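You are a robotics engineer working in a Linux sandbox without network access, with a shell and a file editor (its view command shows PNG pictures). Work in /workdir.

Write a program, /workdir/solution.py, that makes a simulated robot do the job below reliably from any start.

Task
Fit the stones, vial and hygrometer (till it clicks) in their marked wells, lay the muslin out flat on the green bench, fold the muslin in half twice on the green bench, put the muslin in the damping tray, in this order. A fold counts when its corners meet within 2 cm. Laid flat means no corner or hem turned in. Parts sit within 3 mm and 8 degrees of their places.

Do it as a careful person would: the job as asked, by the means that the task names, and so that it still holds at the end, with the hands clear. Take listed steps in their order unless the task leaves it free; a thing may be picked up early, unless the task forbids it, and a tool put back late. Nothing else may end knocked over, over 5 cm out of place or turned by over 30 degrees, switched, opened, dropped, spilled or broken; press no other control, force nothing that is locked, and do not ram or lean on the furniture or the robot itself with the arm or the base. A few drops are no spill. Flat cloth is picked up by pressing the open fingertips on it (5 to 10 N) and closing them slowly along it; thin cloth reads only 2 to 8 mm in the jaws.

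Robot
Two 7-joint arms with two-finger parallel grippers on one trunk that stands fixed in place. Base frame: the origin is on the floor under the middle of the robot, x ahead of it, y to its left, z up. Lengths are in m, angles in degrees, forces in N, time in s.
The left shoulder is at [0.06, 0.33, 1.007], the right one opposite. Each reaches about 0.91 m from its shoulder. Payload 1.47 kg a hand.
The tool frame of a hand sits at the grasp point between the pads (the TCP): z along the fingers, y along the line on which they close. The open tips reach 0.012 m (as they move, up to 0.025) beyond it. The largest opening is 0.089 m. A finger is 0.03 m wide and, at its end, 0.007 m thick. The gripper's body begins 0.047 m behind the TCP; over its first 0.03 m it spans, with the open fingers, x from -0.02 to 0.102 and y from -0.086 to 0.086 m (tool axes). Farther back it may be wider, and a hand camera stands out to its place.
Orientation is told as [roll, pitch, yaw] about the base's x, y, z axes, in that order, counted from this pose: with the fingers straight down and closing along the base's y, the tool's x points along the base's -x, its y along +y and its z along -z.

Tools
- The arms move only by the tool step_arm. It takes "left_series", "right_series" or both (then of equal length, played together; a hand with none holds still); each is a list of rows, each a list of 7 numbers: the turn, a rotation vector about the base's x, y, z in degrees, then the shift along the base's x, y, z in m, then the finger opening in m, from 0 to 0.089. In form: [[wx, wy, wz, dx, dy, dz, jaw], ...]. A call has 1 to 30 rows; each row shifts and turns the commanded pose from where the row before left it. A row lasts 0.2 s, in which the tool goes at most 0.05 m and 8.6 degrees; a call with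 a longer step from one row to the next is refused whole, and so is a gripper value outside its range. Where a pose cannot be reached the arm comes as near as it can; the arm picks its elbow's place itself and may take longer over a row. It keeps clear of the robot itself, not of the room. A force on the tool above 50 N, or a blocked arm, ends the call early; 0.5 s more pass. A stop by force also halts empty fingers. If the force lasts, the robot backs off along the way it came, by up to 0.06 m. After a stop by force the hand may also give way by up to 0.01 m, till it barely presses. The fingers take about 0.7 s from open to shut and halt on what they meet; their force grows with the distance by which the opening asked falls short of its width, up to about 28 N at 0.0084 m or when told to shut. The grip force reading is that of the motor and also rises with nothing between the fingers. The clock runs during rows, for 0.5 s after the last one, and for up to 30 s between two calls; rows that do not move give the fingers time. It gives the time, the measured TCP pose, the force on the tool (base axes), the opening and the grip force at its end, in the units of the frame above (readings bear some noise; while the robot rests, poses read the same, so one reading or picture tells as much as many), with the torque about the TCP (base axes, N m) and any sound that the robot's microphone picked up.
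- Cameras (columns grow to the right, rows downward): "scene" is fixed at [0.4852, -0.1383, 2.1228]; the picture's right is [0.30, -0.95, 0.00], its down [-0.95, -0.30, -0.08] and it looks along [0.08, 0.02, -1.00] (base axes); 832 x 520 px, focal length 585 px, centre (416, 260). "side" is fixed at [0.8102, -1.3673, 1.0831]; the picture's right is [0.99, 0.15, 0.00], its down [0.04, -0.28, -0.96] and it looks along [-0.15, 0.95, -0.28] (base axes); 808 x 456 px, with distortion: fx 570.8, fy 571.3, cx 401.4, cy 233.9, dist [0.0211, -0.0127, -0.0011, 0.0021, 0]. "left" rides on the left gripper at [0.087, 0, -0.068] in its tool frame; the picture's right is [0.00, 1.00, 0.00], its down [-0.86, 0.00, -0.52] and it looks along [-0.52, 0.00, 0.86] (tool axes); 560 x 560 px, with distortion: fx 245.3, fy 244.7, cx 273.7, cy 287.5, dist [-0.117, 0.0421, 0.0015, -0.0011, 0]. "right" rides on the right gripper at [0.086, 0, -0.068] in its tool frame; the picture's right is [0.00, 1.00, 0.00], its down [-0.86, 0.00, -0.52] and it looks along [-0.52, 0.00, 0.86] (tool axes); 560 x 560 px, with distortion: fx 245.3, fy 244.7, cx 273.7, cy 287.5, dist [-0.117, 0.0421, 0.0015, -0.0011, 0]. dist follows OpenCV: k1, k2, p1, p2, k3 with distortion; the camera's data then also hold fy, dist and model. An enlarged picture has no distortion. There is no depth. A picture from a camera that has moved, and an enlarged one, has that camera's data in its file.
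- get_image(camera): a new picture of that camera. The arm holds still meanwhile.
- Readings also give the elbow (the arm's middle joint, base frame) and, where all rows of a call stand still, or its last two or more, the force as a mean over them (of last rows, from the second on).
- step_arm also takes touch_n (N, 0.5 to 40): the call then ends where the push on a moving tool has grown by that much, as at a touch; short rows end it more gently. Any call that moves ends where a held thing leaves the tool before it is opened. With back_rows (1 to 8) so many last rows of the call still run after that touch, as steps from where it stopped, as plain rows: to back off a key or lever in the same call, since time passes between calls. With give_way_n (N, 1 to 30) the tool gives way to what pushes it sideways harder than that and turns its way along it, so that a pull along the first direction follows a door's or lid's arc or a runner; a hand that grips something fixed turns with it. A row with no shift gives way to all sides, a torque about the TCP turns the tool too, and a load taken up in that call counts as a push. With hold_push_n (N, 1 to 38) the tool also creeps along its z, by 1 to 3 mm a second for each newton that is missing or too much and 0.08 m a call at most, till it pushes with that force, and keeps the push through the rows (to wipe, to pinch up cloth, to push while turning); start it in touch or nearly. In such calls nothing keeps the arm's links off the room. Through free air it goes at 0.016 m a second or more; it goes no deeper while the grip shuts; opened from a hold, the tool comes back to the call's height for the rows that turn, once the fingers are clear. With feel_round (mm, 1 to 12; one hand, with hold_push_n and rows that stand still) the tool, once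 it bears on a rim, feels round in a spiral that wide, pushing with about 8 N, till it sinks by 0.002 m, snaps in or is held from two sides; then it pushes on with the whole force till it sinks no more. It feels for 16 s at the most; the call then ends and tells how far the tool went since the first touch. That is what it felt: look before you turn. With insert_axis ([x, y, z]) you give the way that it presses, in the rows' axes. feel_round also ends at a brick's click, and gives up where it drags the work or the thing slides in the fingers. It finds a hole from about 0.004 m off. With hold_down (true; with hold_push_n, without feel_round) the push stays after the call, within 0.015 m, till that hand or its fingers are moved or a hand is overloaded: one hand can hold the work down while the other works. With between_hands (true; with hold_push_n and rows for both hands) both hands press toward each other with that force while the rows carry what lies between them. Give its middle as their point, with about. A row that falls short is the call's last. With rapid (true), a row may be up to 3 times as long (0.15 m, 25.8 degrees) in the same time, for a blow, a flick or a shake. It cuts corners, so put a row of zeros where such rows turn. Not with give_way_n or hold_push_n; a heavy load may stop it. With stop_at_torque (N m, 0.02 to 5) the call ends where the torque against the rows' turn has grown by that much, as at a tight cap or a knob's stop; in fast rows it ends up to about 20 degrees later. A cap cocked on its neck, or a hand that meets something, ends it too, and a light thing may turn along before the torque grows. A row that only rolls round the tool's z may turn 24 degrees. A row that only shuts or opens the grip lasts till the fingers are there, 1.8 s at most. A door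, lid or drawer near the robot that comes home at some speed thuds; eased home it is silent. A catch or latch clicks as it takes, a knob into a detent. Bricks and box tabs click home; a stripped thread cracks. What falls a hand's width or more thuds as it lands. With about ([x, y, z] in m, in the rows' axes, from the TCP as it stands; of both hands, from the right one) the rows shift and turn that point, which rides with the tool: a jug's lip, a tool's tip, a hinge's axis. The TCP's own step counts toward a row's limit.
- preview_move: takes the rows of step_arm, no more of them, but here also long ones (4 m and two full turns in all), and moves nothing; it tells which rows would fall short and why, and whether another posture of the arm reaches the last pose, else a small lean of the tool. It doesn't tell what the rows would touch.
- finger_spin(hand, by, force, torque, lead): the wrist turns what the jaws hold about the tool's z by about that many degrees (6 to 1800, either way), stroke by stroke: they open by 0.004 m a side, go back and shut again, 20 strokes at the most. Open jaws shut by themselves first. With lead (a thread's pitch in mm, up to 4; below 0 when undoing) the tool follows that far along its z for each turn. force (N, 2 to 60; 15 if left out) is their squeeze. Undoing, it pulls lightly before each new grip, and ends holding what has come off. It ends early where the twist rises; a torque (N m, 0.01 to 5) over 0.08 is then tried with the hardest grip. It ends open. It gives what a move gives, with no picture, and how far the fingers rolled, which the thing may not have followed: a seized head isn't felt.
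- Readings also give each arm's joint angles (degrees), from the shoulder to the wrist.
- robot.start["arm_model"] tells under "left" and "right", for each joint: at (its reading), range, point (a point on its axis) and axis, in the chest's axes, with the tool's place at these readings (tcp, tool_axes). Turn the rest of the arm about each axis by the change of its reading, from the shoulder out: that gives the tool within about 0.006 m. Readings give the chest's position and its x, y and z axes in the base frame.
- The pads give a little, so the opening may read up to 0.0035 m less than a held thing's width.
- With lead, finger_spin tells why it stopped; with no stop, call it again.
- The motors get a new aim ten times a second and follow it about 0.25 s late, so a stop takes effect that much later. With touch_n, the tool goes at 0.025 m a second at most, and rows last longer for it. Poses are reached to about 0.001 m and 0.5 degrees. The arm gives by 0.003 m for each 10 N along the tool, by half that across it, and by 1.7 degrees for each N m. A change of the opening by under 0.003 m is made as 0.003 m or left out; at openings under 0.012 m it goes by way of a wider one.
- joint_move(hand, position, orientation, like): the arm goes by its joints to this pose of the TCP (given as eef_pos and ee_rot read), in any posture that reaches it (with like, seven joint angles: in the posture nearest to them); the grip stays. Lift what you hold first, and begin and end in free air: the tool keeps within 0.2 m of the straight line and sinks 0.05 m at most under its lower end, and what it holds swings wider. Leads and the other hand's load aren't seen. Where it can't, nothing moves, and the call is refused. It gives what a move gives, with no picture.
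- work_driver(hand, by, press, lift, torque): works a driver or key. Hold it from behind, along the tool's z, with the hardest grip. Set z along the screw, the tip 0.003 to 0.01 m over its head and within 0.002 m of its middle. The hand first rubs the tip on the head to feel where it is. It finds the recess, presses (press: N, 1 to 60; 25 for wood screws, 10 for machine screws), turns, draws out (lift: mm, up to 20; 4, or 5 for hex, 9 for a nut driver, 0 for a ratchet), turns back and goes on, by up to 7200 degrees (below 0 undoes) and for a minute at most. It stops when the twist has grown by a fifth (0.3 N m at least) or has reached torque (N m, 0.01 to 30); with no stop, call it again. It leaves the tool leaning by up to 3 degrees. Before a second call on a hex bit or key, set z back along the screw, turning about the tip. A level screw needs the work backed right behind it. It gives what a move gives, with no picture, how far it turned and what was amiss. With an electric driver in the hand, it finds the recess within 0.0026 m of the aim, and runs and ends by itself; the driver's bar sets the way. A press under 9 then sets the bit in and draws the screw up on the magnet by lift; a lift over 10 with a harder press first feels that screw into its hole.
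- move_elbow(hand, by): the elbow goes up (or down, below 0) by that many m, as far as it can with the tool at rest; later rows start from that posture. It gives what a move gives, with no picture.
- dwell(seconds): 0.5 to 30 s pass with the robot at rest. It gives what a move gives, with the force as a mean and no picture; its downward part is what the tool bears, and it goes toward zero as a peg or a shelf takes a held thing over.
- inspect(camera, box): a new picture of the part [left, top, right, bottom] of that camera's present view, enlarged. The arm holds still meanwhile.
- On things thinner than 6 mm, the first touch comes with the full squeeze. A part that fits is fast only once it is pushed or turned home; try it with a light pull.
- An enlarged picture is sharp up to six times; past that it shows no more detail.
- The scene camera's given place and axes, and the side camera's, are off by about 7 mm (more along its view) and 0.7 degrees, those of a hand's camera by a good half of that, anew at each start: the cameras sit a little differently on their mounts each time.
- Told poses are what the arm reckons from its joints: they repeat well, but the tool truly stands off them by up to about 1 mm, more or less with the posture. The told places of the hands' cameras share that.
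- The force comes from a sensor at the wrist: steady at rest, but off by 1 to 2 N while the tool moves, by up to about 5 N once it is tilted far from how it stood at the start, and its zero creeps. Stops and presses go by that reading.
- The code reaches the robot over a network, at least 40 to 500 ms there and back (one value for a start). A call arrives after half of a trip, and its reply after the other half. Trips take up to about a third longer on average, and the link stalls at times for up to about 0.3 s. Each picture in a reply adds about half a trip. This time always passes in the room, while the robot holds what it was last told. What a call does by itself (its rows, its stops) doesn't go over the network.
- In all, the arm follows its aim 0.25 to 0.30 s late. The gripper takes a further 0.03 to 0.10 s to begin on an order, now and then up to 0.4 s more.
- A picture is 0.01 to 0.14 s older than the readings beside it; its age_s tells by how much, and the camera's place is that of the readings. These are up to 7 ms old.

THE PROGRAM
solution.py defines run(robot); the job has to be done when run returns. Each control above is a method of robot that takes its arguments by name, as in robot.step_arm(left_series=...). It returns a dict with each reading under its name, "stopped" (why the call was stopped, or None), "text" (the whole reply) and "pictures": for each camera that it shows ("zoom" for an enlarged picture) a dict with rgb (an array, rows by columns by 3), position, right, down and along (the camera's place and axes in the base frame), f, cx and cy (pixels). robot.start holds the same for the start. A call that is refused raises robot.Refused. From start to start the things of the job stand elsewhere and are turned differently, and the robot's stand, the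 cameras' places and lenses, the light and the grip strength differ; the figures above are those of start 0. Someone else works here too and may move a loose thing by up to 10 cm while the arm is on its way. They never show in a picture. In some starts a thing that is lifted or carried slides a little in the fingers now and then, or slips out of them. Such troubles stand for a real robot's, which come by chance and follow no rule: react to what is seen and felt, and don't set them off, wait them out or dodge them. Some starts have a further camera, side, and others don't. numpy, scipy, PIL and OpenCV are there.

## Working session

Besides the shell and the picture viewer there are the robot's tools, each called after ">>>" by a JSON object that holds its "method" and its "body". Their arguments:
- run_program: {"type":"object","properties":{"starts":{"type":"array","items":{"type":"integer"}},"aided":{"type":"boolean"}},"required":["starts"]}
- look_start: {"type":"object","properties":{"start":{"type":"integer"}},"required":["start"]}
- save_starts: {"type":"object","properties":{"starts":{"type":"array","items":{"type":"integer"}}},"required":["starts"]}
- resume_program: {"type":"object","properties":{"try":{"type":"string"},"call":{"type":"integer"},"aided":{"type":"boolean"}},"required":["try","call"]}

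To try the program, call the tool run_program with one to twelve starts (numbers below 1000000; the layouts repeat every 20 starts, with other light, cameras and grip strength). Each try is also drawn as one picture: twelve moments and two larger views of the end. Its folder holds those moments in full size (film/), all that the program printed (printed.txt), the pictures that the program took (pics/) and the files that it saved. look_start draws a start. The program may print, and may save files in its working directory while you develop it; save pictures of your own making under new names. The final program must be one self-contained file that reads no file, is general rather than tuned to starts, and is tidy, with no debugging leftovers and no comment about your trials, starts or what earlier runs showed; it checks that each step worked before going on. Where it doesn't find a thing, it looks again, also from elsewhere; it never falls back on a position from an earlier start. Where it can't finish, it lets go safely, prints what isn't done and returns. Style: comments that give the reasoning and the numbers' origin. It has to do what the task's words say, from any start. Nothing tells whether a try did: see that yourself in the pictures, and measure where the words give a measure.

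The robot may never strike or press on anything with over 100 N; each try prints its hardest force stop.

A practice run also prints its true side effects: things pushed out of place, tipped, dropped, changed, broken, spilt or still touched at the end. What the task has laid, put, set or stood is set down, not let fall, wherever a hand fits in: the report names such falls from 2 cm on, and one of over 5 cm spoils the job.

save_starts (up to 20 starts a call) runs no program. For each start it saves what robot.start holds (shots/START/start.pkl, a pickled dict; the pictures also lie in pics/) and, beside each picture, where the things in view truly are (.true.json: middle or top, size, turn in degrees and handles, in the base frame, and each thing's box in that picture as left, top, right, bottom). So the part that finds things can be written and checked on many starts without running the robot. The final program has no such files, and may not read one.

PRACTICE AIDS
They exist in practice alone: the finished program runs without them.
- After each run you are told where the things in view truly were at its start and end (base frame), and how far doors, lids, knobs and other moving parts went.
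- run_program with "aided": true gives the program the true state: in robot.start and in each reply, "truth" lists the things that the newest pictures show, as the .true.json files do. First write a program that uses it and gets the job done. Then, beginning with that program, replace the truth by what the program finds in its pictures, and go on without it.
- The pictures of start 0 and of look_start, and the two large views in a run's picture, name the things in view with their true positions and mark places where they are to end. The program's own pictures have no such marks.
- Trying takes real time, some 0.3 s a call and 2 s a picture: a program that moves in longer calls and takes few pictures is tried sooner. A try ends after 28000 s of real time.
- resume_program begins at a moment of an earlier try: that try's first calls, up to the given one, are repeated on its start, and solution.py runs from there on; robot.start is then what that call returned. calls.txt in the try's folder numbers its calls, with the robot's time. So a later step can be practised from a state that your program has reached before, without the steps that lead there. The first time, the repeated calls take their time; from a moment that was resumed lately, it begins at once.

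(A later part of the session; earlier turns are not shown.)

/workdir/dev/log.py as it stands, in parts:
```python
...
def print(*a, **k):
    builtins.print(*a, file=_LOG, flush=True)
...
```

```bash
cd /workdir; cat dev/x_common.py dev/x_cloth.py dev/x5.py dev/log.py
```

```text
def truth_of(place, name='muslin', cams=('scene', 'left', 'right')):
    for cam in cams:
        T = [t for t in place.arms.robot.get_image(camera=cam).get('truth', []) if t['name'] == name]
        if T: return T[0]

def quick_setup(robot):
    """skips survey and calibration; bench and tray from the truth"""
    place = Workplace(robot); arms, eyes = place.arms, place.eyes
    T = {}
    for c in ('scene', 'left', 'right'):
        for t in robot.get_image(camera=c)['truth']: T.setdefault(t['name'], t)
    x, y, _ = T['green bench']['top']
    place.bench = np.array([[x - .39, y - .59], [x + .39, y - .59], [x + .39, y + .36], [x + .16, y + .59], [x - .39, y + .59]])
    tr = T['damping tray']; place.tray = Tray(*tr['centre'][:2], tr['yaw'])
    arms.go({hand: arms.cmd[hand].but(z=max(0.95, arms.cmd[hand].z), jaw=OPEN) for hand in HANDS})
    arms.go({hand: Pose([0.42, s * 0.27, 1.05], 180, jaw=OPEN) for hand, s in zip(HANDS, (1, -1))})
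    for h in HANDS: eyes.mount_by_fingers(h, [eyes.look(h)])
    return place

SHOTS = []
def shot(place, hand, tag, half=0.055, point=None):
    arms = place.arms
    point = arms.point(hand, np.array([0, 0, 0.015])) if point is None else point
    v = place.eyes.zoom(hand, point, half)
    im = cv2.resize(v.rgb, (250, 250), interpolation=cv2.INTER_AREA)
    cv2.putText(im, tag, (3, 14), 0, 0.5, (255, 255, 0), 1)
    SHOTS.append(im); return v
def sheet_out(name, cols):
    S = SHOTS + [SHOTS[0] * 0] * (-len(SHOTS) % cols)
    cv2.imwrite(name + '.png', np.vstack([np.hstack(S[i:i + cols]) for i in range(0, len(S), cols)])[..., ::-1])

def hem_at(place, hand, p, into, span=0.03):
    v = place.eyes.zoom(hand, at_height(p, CLOTH_Z), 0.06)
    plan = Map(p, 0.06, 0.0005); m = cloth_mask(place, plan, v)
    t = np.arange(-span, span, 0.0005)
    vals = sample(m.astype(float), plan.cells(p + t[:, None] * into))
    return p + t[np.argmax(vals > 0.5)] * into

def joints(arms): print('   J', arms.reply['left_joint angles'], arms.reply['right_joint angles'])

LAYOUTS = np.array([[0.473, -0.455], [0.417, -0.452], [0.374, -0.443], [0.383, -0.423], [0.398, -0.531], [0.411, -0.387], [0.469, -0.233], [0.39, -0.42], [0.374, -0.465], [0.467, -0.307], [0.421, -0.522], [0.342, -0.477], [0.431, -0.475], [0.435, -0.273], [0.369, -0.479], [0.499, -0.283], [0.413, -0.336], [0.5, -0.389], [0.449, -0.397], [0.474, -0.303]])
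def layout(place): return int(np.argmin(length(LAYOUTS - place.tray.centre)))

LIKE = {'left': [10, 0, 0, 110, 0, 75, 0], 'right': [-10, 0, 0, 110, 0, 75, 0]}
PLANS = []

class Grip:
    """outer pad `skip` from the corner along `way`, inner pad `jaw` further; shifted by `side`"""
    def __init__(s, corner, way, skip, jaw, side=np.zeros(2)):
        s.corner, s.way, s.skip, s.jaw, s.side = np.array(corner), unit(way), skip, jaw, side
    @property
    def middle(s): return s.corner + s.side + (s.skip + s.jaw / 2) * s.way

def style_grip(style, p, hem, side):
    if style == 'Y': return Grip(p, hem, 0.008, 0.042, 0.014 * side)
    if style == 'X': return Grip(p, side, 0.008, 0.042, 0.016 * hem)
    if style == 'XL': return Grip(p, side, 0.02, 0.05, 0.016 * hem)
    if style == 'D': return Grip(p, hem + side, 0.018, 0.048)
    if style == 'E': return Grip(p, hem + side, 0.0, 0.056)

class Cloth:
    def __init__(s, place):
        s.place, s.arms, s.eyes = place, place.arms, place.eyes
        s.near = max(place.bench[:, 0].min() + 0.04, 0.30)
        top = place.tray.outline(0.02)[:, 1].max()
        s.mid = min((top + place.bench[:, 1].max()) / 2, max(0.1, top + 0.22))
        s.centre = np.array([0.55, 0.22])
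    def rest(s, h):
        arms = s.arms; side = 1 if h == 'left' else -1
        return Pose([0.36, side * 0.40, 1.0], 180, jaw=OPEN)
    def unwind(s):
        arms = s.arms
        for h in HANDS:
            j = arms.reply[h + '_joint angles']
            if abs(j[2]) > 50:
                q = arms.cmd[h]
                try:
                    arms.reply = arms.robot.joint_move(hand=h, position=q.p.tolist(), orientation=list(arms.reply[h + '_ee_rot']), like=[azimuth(h, q.p), 0, 0, 110, 0, 75, 0])
                    arms.cmd[h] = arms.pose(h); print('   unwound', h, j, arms.reply[h + '_joint angles'])
                except arms.robot.Refused as e: print('   refused', e)
    def look(s, tag):
        arms, eyes = s.arms, s.eyes
        up = {h: arms.cmd[h].but(z=max(0.88, arms.cmd[h].z)) for h in HANDS}
        for k in range(2):
            target = at_height(s.centre, BENCH_Z)
            q = eyes.pose_to_see('left', target + [0, 0, 0.5], target)
            arms.go({'left': [up['left'], q][k:], 'right': [up['right'], s.rest('right')][k:]}, step=0.048)
            s.unwind()
            v = eyes.look('left', [100, 10, 450, 360]); T = [t for t in eyes.truth or [] if t['name'] == 'muslin']
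            plan = Map(s.centre, 0.36, 0.001)
            sheet = Sheet(plan.outlines(cloth_mask(s.place, plan, v))[0])
            moved = length(sheet.centre - s.centre); s.centre = sheet.centre
            if moved < 0.1: break
        plan = Map(sheet.centre, 0.24, 0.001); im = plan.draw(v, CLOTH_Z)[0]
        t = T[0] if T else {}
        for p in t.get('own_corners', []): cv2.circle(im, tuple(map(int, plan.cells(p[:2]))), 3, (0, 0, 255), -1)
        im = np.ascontiguousarray(im[::-1])
        for c in sheet.corners:
            if c.score > 0.1:
                u = plan.cells(c.p).astype(int); cv2.putText(im, '%.1f' % c.score, (int(u[0]) - 12, int(480 - u[1]) - 6), 0, 0.6, (255, 0, 0), 2)
        cv2.putText(im, '%s o%.2f a%.2f' % (tag, t.get('lies_open', -1), sheet.area / SIDE ** 2), (5, 22), 0, 0.75, (255, 255, 0), 2)
        PLANS.append(cv2.resize(im, (375, 375), interpolation=cv2.INTER_AREA))
        S = PLANS + [PLANS[0] * 0] * (-len(PLANS) % 4)
        cv2.imwrite('plans.png', np.vstack([np.hstack(S[i:i + 4]) for i in range(0, len(S), 4)])[..., ::-1])
        print('LOOK', tag, 't', arms.reply['time'], t.get('own_corners'), t.get('lies_open'), t.get('top_z'))
        keep('look%d' % len(PLANS), dict(view=v.__dict__ | dict(tool=v.tool.__dict__), truth=t, outline=sheet.outline, tag=tag))
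        s.truth = t
        return sheet
    def refine(s, h, g):
        v = s.eyes.zoom(h, at_height(g.corner, CLOTH_Z), 0.07)
        plan = Map(g.corner, 0.06, 0.0005)
        found = plan.outlines(cloth_mask(s.place, plan, v))
        cs = [c for c in corners_of(evenly(found[0])) if length(c.p - g.corner) < 0.015] if found else []
        if cs:
            c = min(cs, key=lambda c: length(c.p - g.corner)); print('   refine', h, ((c.p - g.corner) * 1e3).round(1), round(c.score, 2)); g.corner = c.p
        else: print('   refine', h, 'none')
    def pinch(s, G, near=None, push=7, shots=False):
        arms = s.arms; Q = {}
        for h, g in G.items():
            yaw = arms.wrist_yaw(h, g.middle, heading(g.way) + 90, near=(near or {}).get(h, 180))
            Q[h] = Pose([*g.middle, 0.81], yaw, jaw=OPEN)
            out = unit(g.middle - SHOULDER[h][:2]); w = left_of(g.way); g.leanway = w * np.sign(w @ out)
            Q[h] = leaned(h, Q[h], g.leanway, most=30)
        arms.go({h: [q.but(z=0.9), q] for h, q in Q.items()}, step=0.048)
        for h, g in G.items(): s.refine(h, g)
        for h, g in G.items():
            q = Q[h].but(jaw=g.jaw); z = q.axes[:, 2]
            Q[h] = q.but(p=at_height(g.middle, CLOTH_Z + 0.008) - tip_length(g.jaw) * z + [0, 0, 0.015 * length(z[:2])])
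        arms.go(Q)
        for h in G: arms.touch_down(h, Q[h].z - 0.02)
        P = {}
        for h, g in G.items():
            c = arms.cmd[h]
            P[h] = [c] * 3 + [c.but(jaw=j, xy=c.xy + (g.jaw - j) / 2 * g.way) for j in [*np.linspace(g.jaw, 0.014, 7)[1:], 0, 0]]
        arms.play(P, hold_push_n=push)
        if shots:
            for h in G: shot(s.place, h, 'pinch %.1f' % (arms.width(h) * 1e3))
        arms.go({h: arms.pose(h).but(z=arms.pose(h).z + 0.03) for h in G})
        print('   widths', [arms.width(h) for h in G])
        return all(arms.width(h) > 0.0004 for h in G)
    def release(s, G, ways, pressed=False, shots=False, smooth=None):
        arms = s.arms
        if shots:
            for h in G: shot(s.place, h, 'down %.1f' % (arms.width(h) * 1e3))
        if pressed:
            for h in G: arms.touch_down(h, arms.cmd[h].z - 0.015, force=2.5)
        P = {h: [arms.cmd[h].but(jaw=j, xy=arms.cmd[h].xy - j / 2 * ways[h]) for j in np.linspace(0.014, G[h].jaw + 0.004, 6)] for h in G}
        if pressed:
            if smooth: P = {h: P[h] + [P[h][-1].but(xy=P[h][-1].xy + u * smooth[h]) for u in np.linspace(0.2, 1, 5)] for h in G}
            arms.play({h: [arms.cmd[h]] * 2 + P[h] for h in G}, hold_push_n=4)
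        else: arms.play(P)
        if shots:
            for h in G: shot(s.place, h, 'open')
        arms.go({h: arms.cmd[h].but(z=0.82) for h in G}, step=0.02)
    def lay(s, G, out, pressed=False, shots=False, smooth=None):
        """G gripped; `out` = outward normal of the held edge; ends with that pointing along +-x"""
        arms = s.arms
        d = 1 if out[0] > 0 else -1
        spin = wrap(heading([d, 0]) - heading(out))
        yaw = {h: arms.cmd[h].yaw + spin for h in HANDS}
        ways = {h: toward(heading(G[h].way) + spin) for h in HANDS}
        span = length(arms.cmd['left'].xy - arms.cmd['right'].xy)
        def at(x, z, span):
            return {h: leaned(h, Pose([x, s.mid + sg * span / 2, z], yaw[h]), way=(1, 0)) for h, sg in zip(HANDS, (1, -1))}
        def through(pts, span, **k):
            poses = [at(x, z, span) for x, z in pts]
            return arms.go({h: [p[h] for p in poses] for h in HANDS}, **k)
        arms.go({h: arms.cmd[h].but(z=0.85) for h in HANDS})
        x0 = max(s.near, 0.34) + 0.43 if d < 0 else s.near - 0.01
        through([(0.5, 1.13)], span - 0.015)
        through([(0.5, 1.13)], 0.46, step=0.005, touch_n=2.5)
        span = length(arms.cmd['left'].xy - arms.cmd['right'].xy) - 0.006; print('   span', round(span, 3), [arms.width(h) for h in HANDS])
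        through([(x0, 1.13)], span, rest=2)
        through([(x0 + d * 0.03, 1.055), (x0 + d * 0.09, 1.025), (x0 + d * 0.36, 0.80), (x0 + d * 0.41, 0.778), (x0 + d * 0.42, 0.762)], span, step=0.03)
        s.release(G, ways, pressed, shots, smooth and {h: np.array([d * smooth[0], sg * smooth[1]]) for h, sg in zip(HANDS, (1, -1))})
        s.centre = np.array([x0 + d * 0.28, s.mid])
    def edge(s, sheet, out):
        """the two corners of the side that faces `out`; left hand's first"""
        cs = []
        for sg in (1, -1):
            diag = unit(np.array(out) + [0, sg]); cs.append(sheet.outline[np.argmax(sheet.outline @ diag)])
        hem = unit(cs[1] - cs[0]); side = left_of(hem) * np.sign(left_of(hem) @ (sheet.centre - cs[0]))
        return cs, hem, side
    def fine(s, sheet, out, style, **k):
        cs, hem, side = s.edge(sheet, out)
        G = {'left': style_grip(style, cs[0], hem, side), 'right': style_grip(style, cs[1], -hem, side)}
        if s.pinch(G, near={'left': 200, 'right': 160} if style[0] != 'X' else {'left': 270, 'right': 90}, shots=k.get('shots')): s.lay(G, -side, **k)
        else: s.release(G, {h: G[h].way for h in G})
    def fold(s, sheet, style, lean=0, shots=True, back=0.0):
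        arms = s.arms
        cs, hem, side = s.edge(sheet, (1, 0)); ts = s.edge(sheet, (-1, 0))[0]
        G = {'left': style_grip(style, cs[0], hem, side), 'right': style_grip(style, cs[1], -hem, side)}
        if not s.pinch(G, near={'left': 200, 'right': 160} if style[0] != 'X' else {'left': 270, 'right': 90}, shots=shots):
            return s.release(G, {h: G[h].way for h in G})
        P = {}
        for h, c, t in zip(HANDS, cs, ts):
            a = arms.cmd[h]; off = a.xy - c
            end = t + off - 2 * (off @ side) * side + back * side
            P[h] = [a.but(xy=a.xy + u * (end - a.xy), z=z, lean=a.lean * (1 - u) - lean * u * side) for u, z in ((0.15, 0.83), (0.5, 0.875), (0.85, 0.82), (1, 0.78), (1, 0.764 - 0.024 * (1 - np.cos(np.radians(lean))) + 0.012 * np.sin(np.radians(lean))))]
        arms.go(P, step=0.025)
        s.release(G, {h: np.zeros(2) for h in G}, shots=shots)
        s.centre = s.centre + 0.08 * side
    def drape(s, sheet, way, hands=HANDS, jaw=0.045, inset=0.018, shots=False, lean=25, tag=''):
        """folds along the middle line across `way`, and lays down moving along `way`"""
        arms = s.arms; way = np.array(way, float)
        box = cv2.boxPoints(cv2.minAreaRect(sheet.outline.astype(np.float32))).astype(float)
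        axes = [unit(box[(k + 1) % 4] - box[k]) for k in range(4)]
        u = max(axes, key=lambda a: a @ way); v = left_of(u); v = v * np.sign(v @ [0.7, 1])
        O = sheet.outline; c = box.mean(0); a, b = (O - c) @ u, (O - c) @ v
        G = {}
        for h, sg in zip(HANDS, (1, -1)):
            if h not in hands: continue
            side = b[(abs(a) < 0.02) & (b * sg > 0)].mean()
            band = abs(b - side * 0.75) < 0.01 if len(hands) == 2 else abs(b) < 0.04
            lo, hi = np.median(a[band & (a < 0)]), np.median(a[band & (a > 0)])
            m = c + u * (lo + hi) / 2 + v * (side - sg * inset if len(hands) == 2 else 0)
            G[h] = Grip(m - u * jaw / 2, u, 0, jaw); G[h].half = (hi - lo) / 2
        print('   drape', {h: (g.middle.round(3), round(g.half, 3)) for h, g in G.items()})
        Q = {}
        for h, g in G.items():
            out = v * (1 if h == 'left' else -1)          # camera outward
            yaw = arms.wrist_yaw(h, g.middle, heading(out) + 180, period=360 if len(hands) == 2 else 180, near=180)
            q = leaned(h, Pose([*g.middle, 0.755], yaw, jaw=jaw), v * np.sign(v @ (g.middle - SHOULDER[h][:2])), most=30); z = q.axes[:, 2]
            Q[h] = q.but(p=at_height(g.middle, CLOTH_Z + 0.012) - tip_length(jaw) * z + [0, 0, 0.015 * length(z[:2])])
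        arms.go({h: [q.but(z=0.9), q] for h, q in Q.items()}, step=0.048)
        for h in G: arms.touch_down(h, Q[h].z - 0.02)
        arms.play({h: [arms.cmd[h]] * 3 + [arms.cmd[h].but(jaw=j) for j in [*np.linspace(jaw, 0.014, 7)[1:], 0, 0]] for h in G}, hold_push_n=8)
        if shots:
            for h in G: shot(s.place, h, 'pinch %.1f' % (arms.width(h) * 1e3))
        A = {h: arms.pose(h) for h in G}; half = np.mean([g.half for g in G.values()])
        arms.go({h: A[h].but(z=A[h].z + 0.03) for h in G}); print('   widths', [arms.width(h) for h in G])
        top = 0.755 + half
        def through(pts, **k):
            arms.go({h: [A[h].but(xy=A[h].xy + d * u, z=z, lean=A[h].lean - l * u) for d, z, l in pts] for h in G}, **k)
        through([(0, top - 0.04, 0), (-0.09, top + 0.01, 0)], step=0.03, rest=2)
        if shots: s.side_shot()
        drop = 0.024 * (1 - np.cos(np.radians(lean))) - 0.007 * np.sin(np.radians(lean))
        through([(-0.06, top - 0.03, 0), (0.0, top - 0.05, 0), (0.10, 0.78, lean), (0.135, 0.763 - drop, lean)], step=0.025)
        s.release(G, {h: u for h in G}, shots=shots)
        s.centre = c + 0.06 * u
    def side_shot(s):
        r = s.arms.robot
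        try: im = r.inspect(camera='side', box=[200, 120, 420, 340])['pictures']['zoom']['rgb']
        except Exception: return
        SHOTS.append(cv2.resize(im, (250, 250), interpolation=cv2.INTER_AREA))
    def one_hand(s, c):
        arms = s.arms; h = 'left'; G = {h: Grip(c.p, c.inward, 0.0, 0.056)}
        if not s.pinch(G): return s.release(G, {h: G[h].way})
        q = arms.cmd[h].but(lean=(0, 0))
        arms.go({h: [q.but(z=0.86), leaned(h, q.but(p=[s.near + 0.22, s.mid - 0.14, 1.24]))]}, rest=2)
        arms.go({h: q.but(p=[s.near + 0.14, s.mid + 0.2, 0.765])}, step=0.035)
        s.release(G, {h: np.zeros(2)}); s.centre = np.array([s.near + 0.18, s.mid + 0.02])
    def round(s, sheet, style, **k):
        best = None
        for a in sheet.corners:
            for b in sheet.corners:
                d = length(a.p - b.p)
                if d < 0.2 or not 20 < heading(a.p - b.p) < 145: continue
                if min(spare_reach(h, leaned(h, Pose([*c.p, 0.755], 0), most=15)) for h, c in zip(HANDS, (a, b))) < 0.005: continue
                score = a.score + b.score + a.score * b.score * 2 * np.exp(-((d - SIDE) / 0.04) ** 2) - (d > 0.4) + 0.3 * min(d, 0.3)
                if best is None or score > best[0]: best = (score, a, b, d)
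        if best is None:
            s.one_hand(max(sheet.corners, key=lambda c: c.score)); return 'one'
        _, a, b, d = best
        hem = unit(b.p - a.p); side = left_of(hem) * np.sign(left_of(hem) @ (sheet.outline.mean(0) - a.p))
        fine = sheet.area > 0.6 * SIDE ** 2 and 0.27 < d < 0.36 and min(a.inward @ unit(hem + side), b.inward @ unit(side - hem)) > 0.9
        if fine: G = {'left': style_grip(style, a.p, hem, side), 'right': style_grip(style, b.p, -hem, side)}
        else: G = {h: Grip(c.p, c.inward, 0.0, 0.056) for h, c in zip(HANDS, (a, b))}
        if not s.pinch(G, near={'left': 250, 'right': 110} if not (fine and style == 'Y') else None):
            s.release(G, {h: G[h].way for h in G}); return 'miss'
        s.lay(G, -side, **(k if fine else {}))
        return (style if fine else 'rough') + ('>' if side[0] < 0 else '<')

def run(robot):
    import traceback
    try:
        place = quick_setup(robot); c = Cloth(place)
        style, k = [('X', dict(pressed=True, smooth=(0.02, 0.012))), ('XL', dict(pressed=True, smooth=(0.02, 0.012))), ('D', dict(pressed=True, smooth=(0.015, 0.015))), ('Y', dict(pressed=True, smooth=(0.01, 0.015)))][layout(place) % 4]
        tag = 'start'
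        for r in range(8):
            sh = c.look(tag)
            if r == 7: break
            tag = c.round(sh, style, **k)
    except Exception:
        print(traceback.format_exc())
import pickle, builtins
_LOG = open('log.txt', 'w')
def print(*a, **k):
    builtins.print(*a, file=_LOG, flush=True)
def keep(name, obj):
    pickle.dump(obj, open(name + '.pkl', 'wb'))
```

```bash
cd /workdir; cat src/c_tray.py src/d_parts.py src/e_bench.py
```

```text
# ---------------------------------------------------------------- the tray

# The tray's own measures, in its frame: u along the row of wells, v from the bay toward the wells.
TRAY_HALF = np.array([0.12, 0.165])
RIM_Z, STRIP_Z, BAY_Z = 0.76, 0.747, 0.737
WELL_U, WELL_V = (-0.096, -0.052, -0.008, 0.035, 0.088), 0.131     # STONE three times, WATER, METER
WELL_RADIUS = (0.0165, 0.0165, 0.0165, 0.0135, 0.0235)
LABEL_V, LABEL_HALF = 0.098, np.array([0.019, 0.007])
BAY_MIDDLE, BAY_HALF = np.array([0, -0.043]), 0.114
SQUARE = np.array([[-1.0, -1.0], [1, -1], [1, 1], [-1, 1]])


def strip_edges():
    """Points on the edges of the wells, the labels and the strip; normals toward the brighter side."""
    points, normals = [], []

    def line(a, b, count, normal):
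        points.extend(np.linspace(a, b, count + 2)[1:-1])
        normals.extend([normal] * count)

    around = toward(np.arange(0, 360, 15))
    for u, radius in zip(WELL_U, WELL_RADIUS):
        points.extend([u, WELL_V] + radius * around)
        normals.extend(around)
        label = [u, LABEL_V] + LABEL_HALF * SQUARE
        for k, count in enumerate((7, 4, 7, 4)):
            line(label[k], label[(k + 1) % 4], count, toward(90 * k - 90))
    u, v = TRAY_HALF
    line([-u, v], [u, v], 24, [0, -1])
    line([-u, 0.095], [-u, v], 8, [1, 0])
    line([u, 0.095], [u, v], 8, [-1, 0])
    return np.array(points), np.array(normals, float)


STRIP_POINTS, STRIP_NORMALS = strip_edges()


class Tray:
    """The tray's pose. `bleed` is how far bright areas spread over dark ones in the picture."""

    def __init__(self, x, y, yaw, bleed=0.0, z=STRIP_Z):
        self.centre, self.yaw, self.bleed, self.z = np.array([x, y]), yaw, bleed, z
        self.frame = toward(np.array([yaw, yaw + 90]))

    def xy(self, local):
        return self.centre + np.asarray(local, float) @ self.frame

    def well(self, index):
        return self.xy([WELL_U[index], WELL_V])

    def outline(self, margin=0.0):
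        return self.xy((TRAY_HALF + margin) * SQUARE)

    def floor_at(self, xy):
        """Height of what a part stands on there."""
        u, v = self.frame @ (xy - self.centre)
        if abs(u) > TRAY_HALF[0] or abs(v) > TRAY_HALF[1]:
            return BENCH_Z
        return BAY_Z if v < BAY_MIDDLE[1] + BAY_HALF else STRIP_Z

    def edges_seen(self, view, span):
        """Searches across each edge of the strip for the steepest rise in red."""
        across = np.linspace(-span, span, 41)
        probes = self.xy(STRIP_POINTS[:, None] + STRIP_NORMALS[:, None] * across[:, None])
        pixels = view.pixel(at_height(probes, self.z))
        red = sample(ndimage.gaussian_filter(view.rgb[..., 0].astype(float), 0.6), pixels)
        best = ndimage.gaussian_filter1d(red, max(1.0, 0.008 / span), axis=1, order=1).argmax(1)
        rows = np.arange(len(red))
        bright = red[:, -10:].mean(1)
        clear = (bright > 1.15 * red[:, :20].min(1)) & (bright > 0.5 * np.percentile(bright, 90))
        good = clear & (best > 2) & (best < 38) & view.holds(pixels).all(1)
        return np.flatnonzero(good), pixels[rows, best][good]

    def misfit(self, view, edges):
        which, pixels = edges
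        local = (view.hit(pixels, self.z) - self.centre) @ self.frame.T
        return np.sum((local - STRIP_POINTS[which]) * STRIP_NORMALS[which], 1) + self.bleed

    def fitted(self, view, free_height=False):
        """This tray moved onto its edges in the view, or None if they aren't there."""
        tray = self
        for span in (0.005, 0.003, 0.002):
            edges = tray.edges_seen(view, span)
            if len(edges[0]) < 40:
                return None
            start = [*tray.centre, tray.yaw, 0.0] + [tray.z] * free_height
            fit = optimize.least_squares(lambda x: Tray(*x).misfit(view, edges), start, loss='cauchy',
                                         f_scale=span / 5, x_scale=[1e-3, 1e-3, 0.5, 1e-3, 1e-3][:len(start)])
            tray = Tray(*fit.x)
        on_edge = abs(fit.fun) < 0.0007
        print('   fit', len(on_edge), on_edge.mean().round(2), (np.median(abs(fit.fun)) * 1e3).round(2))  #DEV
        return tray if on_edge.sum() >= 40 and on_edge.mean() > 0.7 else None


def spot_tray(view):
    """Searches the whole view for the row of five blue labels on a pale tray. Good to about 3 mm."""
    plan, stencil = Map(view.hit([view.centre[0], 190], STRIP_Z), 0.6, 0.003), Map((0, 0), 0.24, 0.003)
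    warm, yellow, shown = plan.tints(view, STRIP_Z, 0.6)
    # Against the bench the tray's tints are +0.20 and -0.11, the labels' about -0.05 and -0.55.
    bluish = (np.clip((-yellow - warm - 0.05) / 0.35, 0, 1) * shown).astype(np.float32)
    pale = (np.clip((warm - 0.06) / 0.08, 0, 1) * shown).astype(np.float32)

    def contrast(feature, inner, outer):
        outer = outer & ~inner
        kernel = (inner / inner.sum() - outer / outer.sum()).astype(np.float32)
        return cv2.filter2D(feature, -1, kernel, borderType=cv2.BORDER_CONSTANT)

    def best_at(yaw):
        tray = Tray(0, 0, yaw)
        labels = np.any([stencil.region(tray.xy([u, LABEL_V] + (LABEL_HALF - 0.0015) * SQUARE)) for u in WELL_U], 0)
        strip = stencil.region(tray.xy([0, LABEL_V] + [0.12, 0.02] * SQUARE))
        body = stencil.region(tray.outline()) & ~labels
        score = contrast(bluish, labels, strip) + 0.5 * contrast(pale, body, stencil.region(tray.outline(0.03)))
        row, column = np.unravel_index(score.argmax(), score.shape)
        return score.max(), Tray(*plan.xy([column, row]), yaw)

    rough = max(map(best_at, range(0, 360, 6)), key=lambda found: found[0])[1]
    score, tray = max(map(best_at, rough.yaw + np.arange(-4, 4.1)), key=lambda found: found[0])
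    print('   spot', round(float(score), 2))  #DEV
    return tray if score > 0.5 else None


def mount_by_tray(views, trays, mount):
    """The camera mount that makes all views agree on one tray. Returns mount, tray and misfit."""
    x = np.r_[mount, trays[0].centre, trays[0].yaw, 0.0]
    for _ in range(2):
        edges = [tray.edges_seen(view, 0.002) for view, tray in zip(views, trays)]

        def misfits(x):
            found = [Tray(*x[6:]).misfit(view.mounted(x[:6]), e) for view, e in zip(views, edges)]
            # A weak pull toward the fingers' estimate holds what the views leave open.
            return np.concatenate(found + [(x[:6] - mount) * [0.2, 0.2, 0.2, 0.06, 0.06, 0.06]])

        fit = optimize.least_squares(misfits, x, loss='soft_l1', f_scale=0.0003, x_scale=[1e-3] * 8 + [0.1, 1e-3])
        x = fit.x
        views, trays = [view.mounted(x[:6]) for view in views], [Tray(*x[6:])] * len(views)
    return x[:6], trays[0], np.percentile(abs(fit.fun), 70)


# ---------------------------------------------------------------- stones, vial and hygrometer

class Part:
    """A round part. It is found by a coloured cylinder: the stone itself, the vial's cap, the
    hygrometer's brass case. `band` is that cylinder's radius and its lower and upper height.
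    The fingertips go down to `grip` above its foot."""

    def __init__(self, name, diameter, height, grip, band, colour, arc=180):
        self.name, self.diameter, self.height, self.grip = name, diameter, height, grip
        self.band, self.colour, self.arc = band, colour, arc

    def sightings(self, view, centre, half, floor):
        """Each blob of the part's colour as (place, misfit), taken to stand upright on the floor."""
        radius, low, high = self.band
        plan = Map(centre, half, half / 250)
        warm, yellow, shown = plan.tints(view, floor + high, shade=1.7)
        coloured = (self.colour(warm, yellow) & shown).astype(np.uint8)
        shrink = (view.at[2] - floor - high) / (view.at[2] - floor - low)
        found = []
        for outline in plan.outlines(cv2.morphologyEx(coloured, cv2.MORPH_CLOSE, np.ones((5, 5), np.uint8))):
            if not 0.3 < area(hull(outline)) / (np.pi * radius ** 2) < 4:
                continue
            ways = toward(heading(view.at[:2] - outline.mean(0)) + np.linspace(-self.arc, self.arc, 37))
            reach = (outline @ ways.T).max(0)

            def misfit(x):
                foot = view.cast([*x[:2], floor + low], floor + high)
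                return np.maximum(ways @ x[:2] + radius, ways @ foot + radius * shrink) + x[2] - reach

            fit = optimize.least_squares(misfit, [*outline.mean(0), 0], loss='soft_l1', f_scale=0.0005, x_scale=1e-3)
            found.append((fit.x[:2], np.percentile(abs(fit.fun), 80) + max(abs(fit.x[2]) - 0.001, 0), fit.x[2]))
        return found


# The colour limits lie halfway between the tray's tints and the part's. The hygrometer's thin far
# rim fades in bright light, so only the half of its outline that faces the camera is used.
STONE = Part('stone', 0.032, 0.024, 0.014, (0.0155, 0, 0.024), lambda w, y: (w > 0.42) & (w > y + 0.2))
VIAL = Part('vial', 0.026, 0.074, 0.034, (0.0095, 0.06, 0.074), lambda w, y: y < -0.3)
HYGROMETER = Part('hygrometer', 0.046, 0.022, 0.014, (0.0215, 0, 0.022),
                  lambda w, y: (y > 0.15) & (w > 0.15) & (w < y + 0.25), arc=90)


# ---------------------------------------------------------------- the workplace

class Workplace:
    """What all steps share: the arms, the cameras, and where the bench and the tray are."""

    def __init__(self, robot):
        self.arms = Arms(robot)
        self.eyes = Eyes(self.arms)
        self.bench = self.tray = None

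    def survey(self):
        """Each camera looks down on its half of the bench from three places."""
        arms, eyes = self.arms, self.eyes
        views = {hand: [eyes.look(hand)] for hand in HANDS}
        arms.go({hand: arms.cmd[hand].but(xy=SHOULDER[hand][:2] + [0.38, 0], z=1.1, jaw=OPEN) for hand in HANDS})
        for x, y, turn in ((0.42, 0.36, 110), (0.58, 0.33, 180)):
            goals = {}
            for hand, side in zip(HANDS, (1, -1)):
                target = np.array([x, side * y, BENCH_Z])
                goals[hand] = eyes.pose_to_see(hand, target + [0, 0, 0.55], target, 180 + side * (turn - 180))
            arms.go(goals)
            for hand in HANDS:
                views[hand].append(eyes.look(hand))
        plan = Map((0.65, -0.15), 0.9, 0.004)
        green = np.zeros((plan.size, plan.size), bool)
        for hand in HANDS:
            eyes.mount_by_fingers(hand, views[hand])
            views[hand] = [view.mounted(eyes.mount[hand]) for view in views[hand]]
            for view in views[hand]:
                warm, yellow, shown = plan.tints(view, BENCH_Z)
                green |= shown & (abs(warm) < 0.09) & (abs(yellow) < 0.12)
        green = cv2.morphologyEx(green.astype(np.uint8), cv2.MORPH_OPEN, np.ones((7, 7), np.uint8))
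        self.bench = hull(plan.outlines(green)[0])
        cv2.imwrite('bench.png', np.hstack([cv2.polylines(plan.draw(v, BENCH_Z)[0], [plan.cells(self.bench).astype(np.int32)], True, (255, 0, 0)) for h in HANDS for v in views[h][1:]])[..., ::-1])  #DEV
        self.tray = next(filter(None, map(spot_tray, views['right'][::-1] + views['left'][::-1])), None)
        if self.tray is None:
            raise Failed('the tray was not found')

    def view_from(self, hand, camera, target, yaw=None):
        """Takes the camera there, well above everything on the bench, and looks."""
        pose, now = self.eyes.pose_to_see(hand, camera, target, yaw), self.arms.cmd[hand]
        self.arms.go({hand: [now.but(z=max(now.z, min(pose.z, 0.88))), pose]})
        return self.eyes.look(hand)

    def track_tray(self, view):
        """Updates the tray's place from the view. Returns whether it shows the tray."""
        tray = self.tray.fitted(view)
        if tray is None:
            tray = spot_tray(view)
            tray = tray and tray.fitted(view)
        self.tray = tray or self.tray
        return tray is not None

    def tray_views(self):
        """Views of the tray and what lies round it, from one side after another."""
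        for u, v, height in ((0, 0.08, 0.3), (0, -0.12, 0.32), (0.1, 0.1, 0.48), (-0.1, -0.1, 0.48)):
            target = np.array([*self.tray.xy([u, v]), STRIP_Z])
            yaw = self.arms.wrist_yaw('right', target, self.tray.yaw)
            view = self.view_from('right', target + [0, 0, height], target, yaw)
            if self.track_tray(view):
                yield view

    def see_tray(self):
        view = next(self.tray_views(), None)
        if view is None:
            raise Failed('the tray was not found')
        return view

    def calibrate(self):
        """The wells leave half a millimetre of play, so the right camera's mount is measured on
        the strip: from several heights, sides and yaws, which tell its shifts from its tilts."""
        hand = 'right'
        for _ in range(3):
            views, trays = [], []
            middle = np.array([*self.tray.xy([0, 0.12]), STRIP_Z])
            yaw = self.arms.wrist_yaw(hand, middle, self.tray.yaw)
            spin = 1 if yaw - azimuth(hand, middle) < 180 else -1
            for u, v, height, turn in ((0, 0, 0.32, 150), (0, 0, 0.2, 90), (0.08, 0.03, 0.2, 0), (-0.08, 0.03, 0.2, 0)):
                target = middle + [*np.array([u, v]) @ self.tray.frame, 0]
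                view = self.view_from(hand, target + [0, 0, height], target, yaw + spin * turn)
                tray = spot_tray(view)
                tray = tray and tray.fitted(view, free_height=True)
                if tray:
                    views.append(view)
                    trays.append(tray)
            if len(views) >= 3:
                mount, tray, misfit = mount_by_tray(views, trays, self.eyes.mount[hand])
                print('mount', len(views), (mount[:3] * 1e3).round(1), np.degrees(mount[3:]).round(2), round(misfit * 1e3, 2), tray.centre.round(4), round(tray.yaw, 1))  #DEV
                if misfit < 0.0008:
                    self.eyes.mount[hand], self.tray = mount, tray
                    return
            self.see_tray()
        raise Failed('the wells could not be measured')
```

```bash
cd /workdir; cat src/f_fit.py dev/run.py dev/rows.py; nproc; free -g
```

```text
class Fitter:
    """Puts the parts in their wells with the right hand. The fingers close across the row of
    wells, where no neighbour is in their way. A well's floor is level with the bay's."""

    def __init__(self, place):
        self.place, self.arms, self.eyes = place, place.arms, place.eyes

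    def move(self, goals, **options):
        return self.arms.go({'right': goals}, **options)

    def tell(self, tag, part):  #DEV
        self.eyes.look('right'); T = self.eyes.truth or []  #DEV
        p = self.arms.pose('right'); T = [t for t in T if part.name in t['name']]  #DEV
        t = min(T, key=lambda t: length(np.array(t['centre'][:2]) - p.xy)) if T else {}  #DEV
        print(tag, 't', self.arms.reply['time'], p.p, 'w', self.arms.width('right'), 'F', self.arms.force('right'), [t.get(k) for k in ('centre', 'tilt', 'yaw')])  #DEV

    def holds(self, part):
        return self.arms.width('right') > part.diameter - 0.008

    def find(self, part, well):
        """Where the next such part stands. One in or by this well comes first; earlier wells are done."""
        for view in self.place.tray_views():
            tray = self.place.tray
            for view in (self.eyes.zoom('right', at_height(tray.centre, BAY_Z), 0.19), view):
                found = []
                for floor in (BAY_Z, BENCH_Z):
                    for xy, misfit, bias in part.sightings(view, tray.centre, 0.3, floor):
                        on_bench = tray.floor_at(xy) == BENCH_Z
                        if floor == BAY_Z: print('   seen', part.name, np.round(tray.frame @ (xy - tray.centre), 4), round(misfit * 1e3, 1), round(bias * 1e3, 1))  #DEV
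                        done = any(length(xy - tray.well(k)) < 0.012 for k in range(well))
                        near = depth_in(self.place.bench, xy) > 0 and depth_in(tray.outline(), xy) > -0.13
                        if misfit < 0.004 and on_bench == (floor == BENCH_Z) and near and not done:
                            found.append(xy)
                if found:
                    return min(found, key=lambda xy: length(xy - tray.well(well)))
        raise Failed(f'no upright {part.name} was found')

    def close_look(self, part, xy, floor, limit):
        """The part's place from an enlarged picture, if it stands within the limit of xy."""
        view = self.eyes.zoom('right', at_height(xy, floor + np.mean(part.band[1:])), 0.045)
        seen = part.sightings(view, xy, 0.055, floor)
        print('   near', [((((s[0] - xy) @ toward(self.arms.cmd['right'].yaw + np.array([0, 90])).T) * 1e3).round(1).tolist(), round(float(s[1]) * 1e3, 1), round(float(s[2]) * 1e3, 1)) for s in seen][:2])  #DEV
        return next((s[0] for s in seen if s[1] < 0.004 and length(s[0] - xy) < limit), None)

    def pick(self, part, xy, well):
        """Grips the part. Returns the middle of its foot in the tool's axes, or None if it has gone."""
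        arms, tray = self.arms, self.place.tray
        floor, jaw = tray.floor_at(xy), part.diameter + 0.018
        yaw = arms.wrist_yaw('right', [xy, tray.well(well)], tray.yaw)
        hover = Pose([*xy, max(floor + part.height + 0.012 + tip_length(jaw), 0.8)], yaw, jaw=jaw)
        self.move([hover.but(z=0.88), hover])
        xy = self.close_look(part, xy, floor, 0.015)
        if xy is None:
            return None
        arms.settle('right', xy)
        grip = arms.cmd['right'].but(z=floor + part.grip + tip_length(part.diameter))
        if self.move(grip, step=0.005, touch_n=4):
            return None
        self.move(grip.but(jaw=part.diameter + 0.004))
        self.move(grip.but(jaw=part.diameter - 0.012), rest=1)
        self.tell('gripped', part)  #DEV
        # The part and later the well are seen from the same side and distance, so that what is
        # left of the camera's error is the same for both.
        xy = self.close_look(part, arms.pose('right').xy, floor, 0.006) if self.holds(part) else None
        return None if xy is None else (at_height(xy, floor) - arms.pose('right').p) @ arms.axes('right')

    def carry(self, xy, foot):
        """Takes the part over xy, low enough that it would stay upright if it slipped."""
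        over = self.arms.cmd['right'].but(z=RIM_Z + 0.008 + foot[2])
        return self.move(over, step=0.02) or self.move(over.but(xy=xy), step=0.03)

    def insert(self, part, well, foot):
        """Lowers the held part into the well. Returns whether it sank in."""
        arms, place = self.arms, self.place
        for _ in range(3):
            target = place.tray.well(well)
            if self.carry(target, foot) or not self.holds(part):
                print('LOST', part.name)  #DEV
                return False
            self.tell('over', part)  #DEV
            place.track_tray(self.eyes.look('right'))
            if length(place.tray.well(well) - target) < 0.005:
                break
        over = arms.cmd['right'].but(z=STRIP_Z + 0.004 + foot[2])
        if self.move(over, step=0.005, touch_n=4):
            return False
        place.tray = place.tray.fitted(self.eyes.look('right')) or place.tray
        print('   well moved', ((place.tray.well(well) - target) * 1e3).round(1))  #DEV
        # A part that is dragged over the rim tips between the pads, so the search round the aim
        # lifts it each time. Its rings lie as far apart as the well has play.
        for offset in (np.zeros(2), *0.0008 * toward(np.arange(0, 360, 60)), *0.0016 * toward(np.arange(0, 360, 36))):
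            arms.settle('right', place.tray.well(well) + offset, foot)
            arms.touch_down('right', BAY_Z - 0.004 + foot[2], force=3, step=0.002)
            height = arms.point('right', foot)[2]
            F = toward(arms.cmd['right'].yaw + np.array([0, 90])).T  #DEV
            self.tell('touch %.4f %s' % (height, ((arms.point('right', foot)[:2] - place.tray.well(well)) @ F * 1e3).round(1)), part)  #DEV
            if not self.holds(part) or abs(height - STRIP_Z) > 0.0015:
                break
            self.move(arms.cmd['right'].but(z=over.z - 0.002))
        tr = place.tray.fitted(self.eyes.look('right'))  #DEV
        if tr: print('resid', part.name, ((arms.point('right', foot)[:2] - tr.well(well)) @ F * 1e3).round(1), 'drag', ((tr.well(well) - place.tray.well(well)) @ F * 1e3).round(1))  #DEV
        # A part that has slid down in the fingers meets the floor early, but still below the rim.
        return height < STRIP_Z - 0.0015

    def put_back(self, part, xy, foot):
        """A part that has shifted in the fingers rights itself when it is stood in the bay again."""
        if self.holds(part) and not self.carry(xy, foot):
            self.arms.touch_down('right', BAY_Z - 0.01 + foot[2], force=3, step=0.003)

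    def let_go(self, part):
        pose = self.arms.pose('right').but(jaw=part.diameter + 0.014)
        self.move(pose, rest=2)
        self.move(pose.but(z=max(pose.z, STRIP_Z + part.height + 0.035)), step=0.02)

    def press_home(self, part, well):
        """Presses on the part with the shut fingertips; their height tells whether it is seated."""
        arms = self.arms
        seated = BAY_Z + part.height + tip_length(0)
        pose = arms.cmd['right'].but(xy=self.place.tray.well(well), z=seated + 0.02, jaw=0)
        self.move([pose.but(z=max(pose.z, arms.cmd['right'].z)), pose], rest=2)
        arms.touch_down('right', seated - 0.006, force=4, step=0.002)
        self.tell('top %.4f' % (arms.pose('right').z - seated), part)  #DEV
        if part is HYGROMETER:
            for push in (12, 18, 25):
                arms.heard = ''
                arms.play({'right': [arms.cmd['right']] * 6}, hold_push_n=push)
                self.tell('push %d %.4f %s' % (push, arms.pose('right').z - seated, 'heard' in arms.heard), part)  #DEV
                if 'heard' in arms.heard:
                    print(arms.reply['text'][-300:], list(arms.reply))  #DEV
                    break
            self.move(pose)
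            arms.touch_down('right', seated - 0.006, force=4, step=0.002)
            self.tell('top %.4f' % (arms.pose('right').z - seated), part)  #DEV
        home = abs(arms.pose('right').z - seated) < 0.002
        self.move(pose)
        return home

    def fit(self, part, well):
        for _ in range(6):
            xy = self.find(part, well)
            if length(xy - self.place.tray.well(well)) < 0.003 and self.press_home(part, well):
                return
            foot = self.pick(part, xy, well)
            sunk = foot is not None and self.insert(part, well, foot)
            if foot is not None and not sunk:
                self.put_back(part, self.place.tray.xy([0, 0.03]), foot)
            self.let_go(part)
            if sunk and self.press_home(part, well):
                return
            print('RETRY', part.name)  #DEV
        raise Failed(f'the {part.name} would not go into its well')

    def run(self):
        for well, part in enumerate((STONE, STONE, STONE, VIAL, HYGROMETER)):
            self.fit(part, well)


def run(robot):
    import traceback
    try:
        place = Workplace(robot)
        place.survey()
        place.calibrate()
        Fitter(place).run()
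        place.see_tray()
    except Exception:
        print(traceback.format_exc())
import sys, cv2, numpy as np
# rows.py out size plans.png... : one row per run
out, size = sys.argv[1], int(sys.argv[2]); R=[]
for f in sys.argv[3:]:
    im=cv2.imread(f)
    if im is None: continue
    T=[im[i:i+375,j:j+375] for i in range(0,im.shape[0],375) for j in range(0,1500,375)]
    R.append([cv2.resize(t,(size,size),interpolation=cv2.INTER_AREA) for t in T if t.any()])
n=max(map(len,R)); cv2.imwrite(out,np.vstack([np.hstack(r+[r[0]*0]*(n-len(r))) for r in R]))
2
               total        used        free      shared  buff/cache   available
Mem:               3           0           3           0           0           3
Swap:              0           0           0
```

View /workdir/start0/pics/000_scene.png

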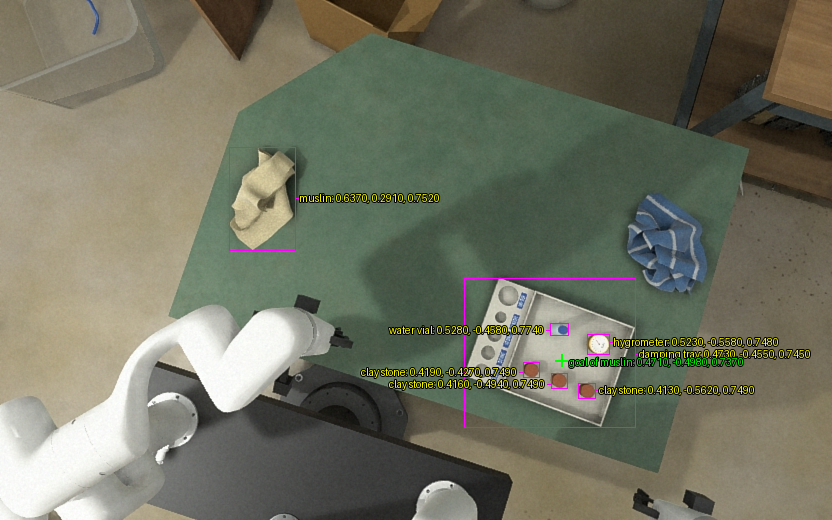

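```bash
cd /workdir; python dev/rows.py v/r17.png 240 runs/017_start{0,1,2,3,4,5,6,7}/plans.png; ls runs/017_start3; grep -h LOOK runs/017_start3/log.txt | cut -c1-260; cat shots/0/pics/000_scene.true.json 2>/dev/null | python -c "
import json,sys
d=json.load(sys.stdin)
for t in (d if isinstance(d,list) else d.get('things',[])):
    if t['name'] in ('muslin','damping tray'): print(t)
"
```

```text
calls.txt
film
film.png
joints.txt
log.txt
look1.pkl
look2.pkl
look3.pkl
look4.pkl
look5.pkl
look6.pkl
look7.pkl
look8.pkl
pics
plans.png
printed.txt
solution.py
LOOK start t 14.9 [[0.535, 0.359, 0.737], [0.61, 0.338, 0.753], [0.448, 0.284, 0.757], [0.379, 0.327, 0.733]] 0.15 0.8
LOOK one t 44.6 [[0.453, 0.07, 0.748], [0.558, -0.005, 0.734], [0.459, 0.179, 0.735], [0.399, 0.295, 0.731]] 0.33 0.779
LOOK rough> t 83.2 [[0.534, 0.059, 0.745], [0.708, -0.087, 0.739], [0.542, 0.16, 0.731], [0.695, 0.31, 0.731]] 0.47 0.761
LOOK rough< t 128.8 [[0.484, -0.077, 0.734], [0.333, -0.056, 0.742], [0.31, 0.243, 0.731], [0.579, 0.159, 0.731]] 0.76 0.77
LOOK rough< t 165.6 [[0.574, -0.081, 0.731], [0.323, -0.049, 0.744], [0.308, 0.244, 0.731], [0.623, 0.231, 0.74]] 0.84 0.762
LOOK Y> t 207.6 [[0.746, -0.09, 0.731], [0.438, -0.08, 0.747], [0.423, 0.236, 0.731], [0.745, 0.242, 0.739]] 0.93 0.747
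LOOK Y> t 251.2 [[0.725, -0.071, 0.731], [0.416, -0.065, 0.748], [0.417, 0.254, 0.731], [0.741, 0.249, 0.739]] 0.95 0.748
LOOK Y> t 293.2 [[0.744, -0.075, 0.731], [0.423, -0.056, 0.748], [0.413, 0.26, 0.731], [0.737, 0.268, 0.738]] 0.96 0.748
{'name': 'damping tray', 'centre': [0.473, -0.455, 0.745], 'size': [0.24, 0.33, 0.03], 'yaw': -3.0, 'tilt': 0, 'foot_top_z': [0.73, 0.76], 'box': [464, 278, 635, 427]}
{'name': 'muslin', 'centre': [0.637, 0.291, 0.752], 'corners': [[0.712, 0.244, 0.75], [0.727, 0.339, 0.746], [0.526, 0.346, 0.735], [0.489, 0.279, 0.734]], 'top_z': 0.802, 'own_corners': [[0.654, 0.315, 0.734], [0.727, 0.339, 0.746], [0.583, 0.263, 0.768], [0.489, 0.279, 0.734]], 'lies_open': 0.21, 'box': [229, 147, 295, 250]}
```

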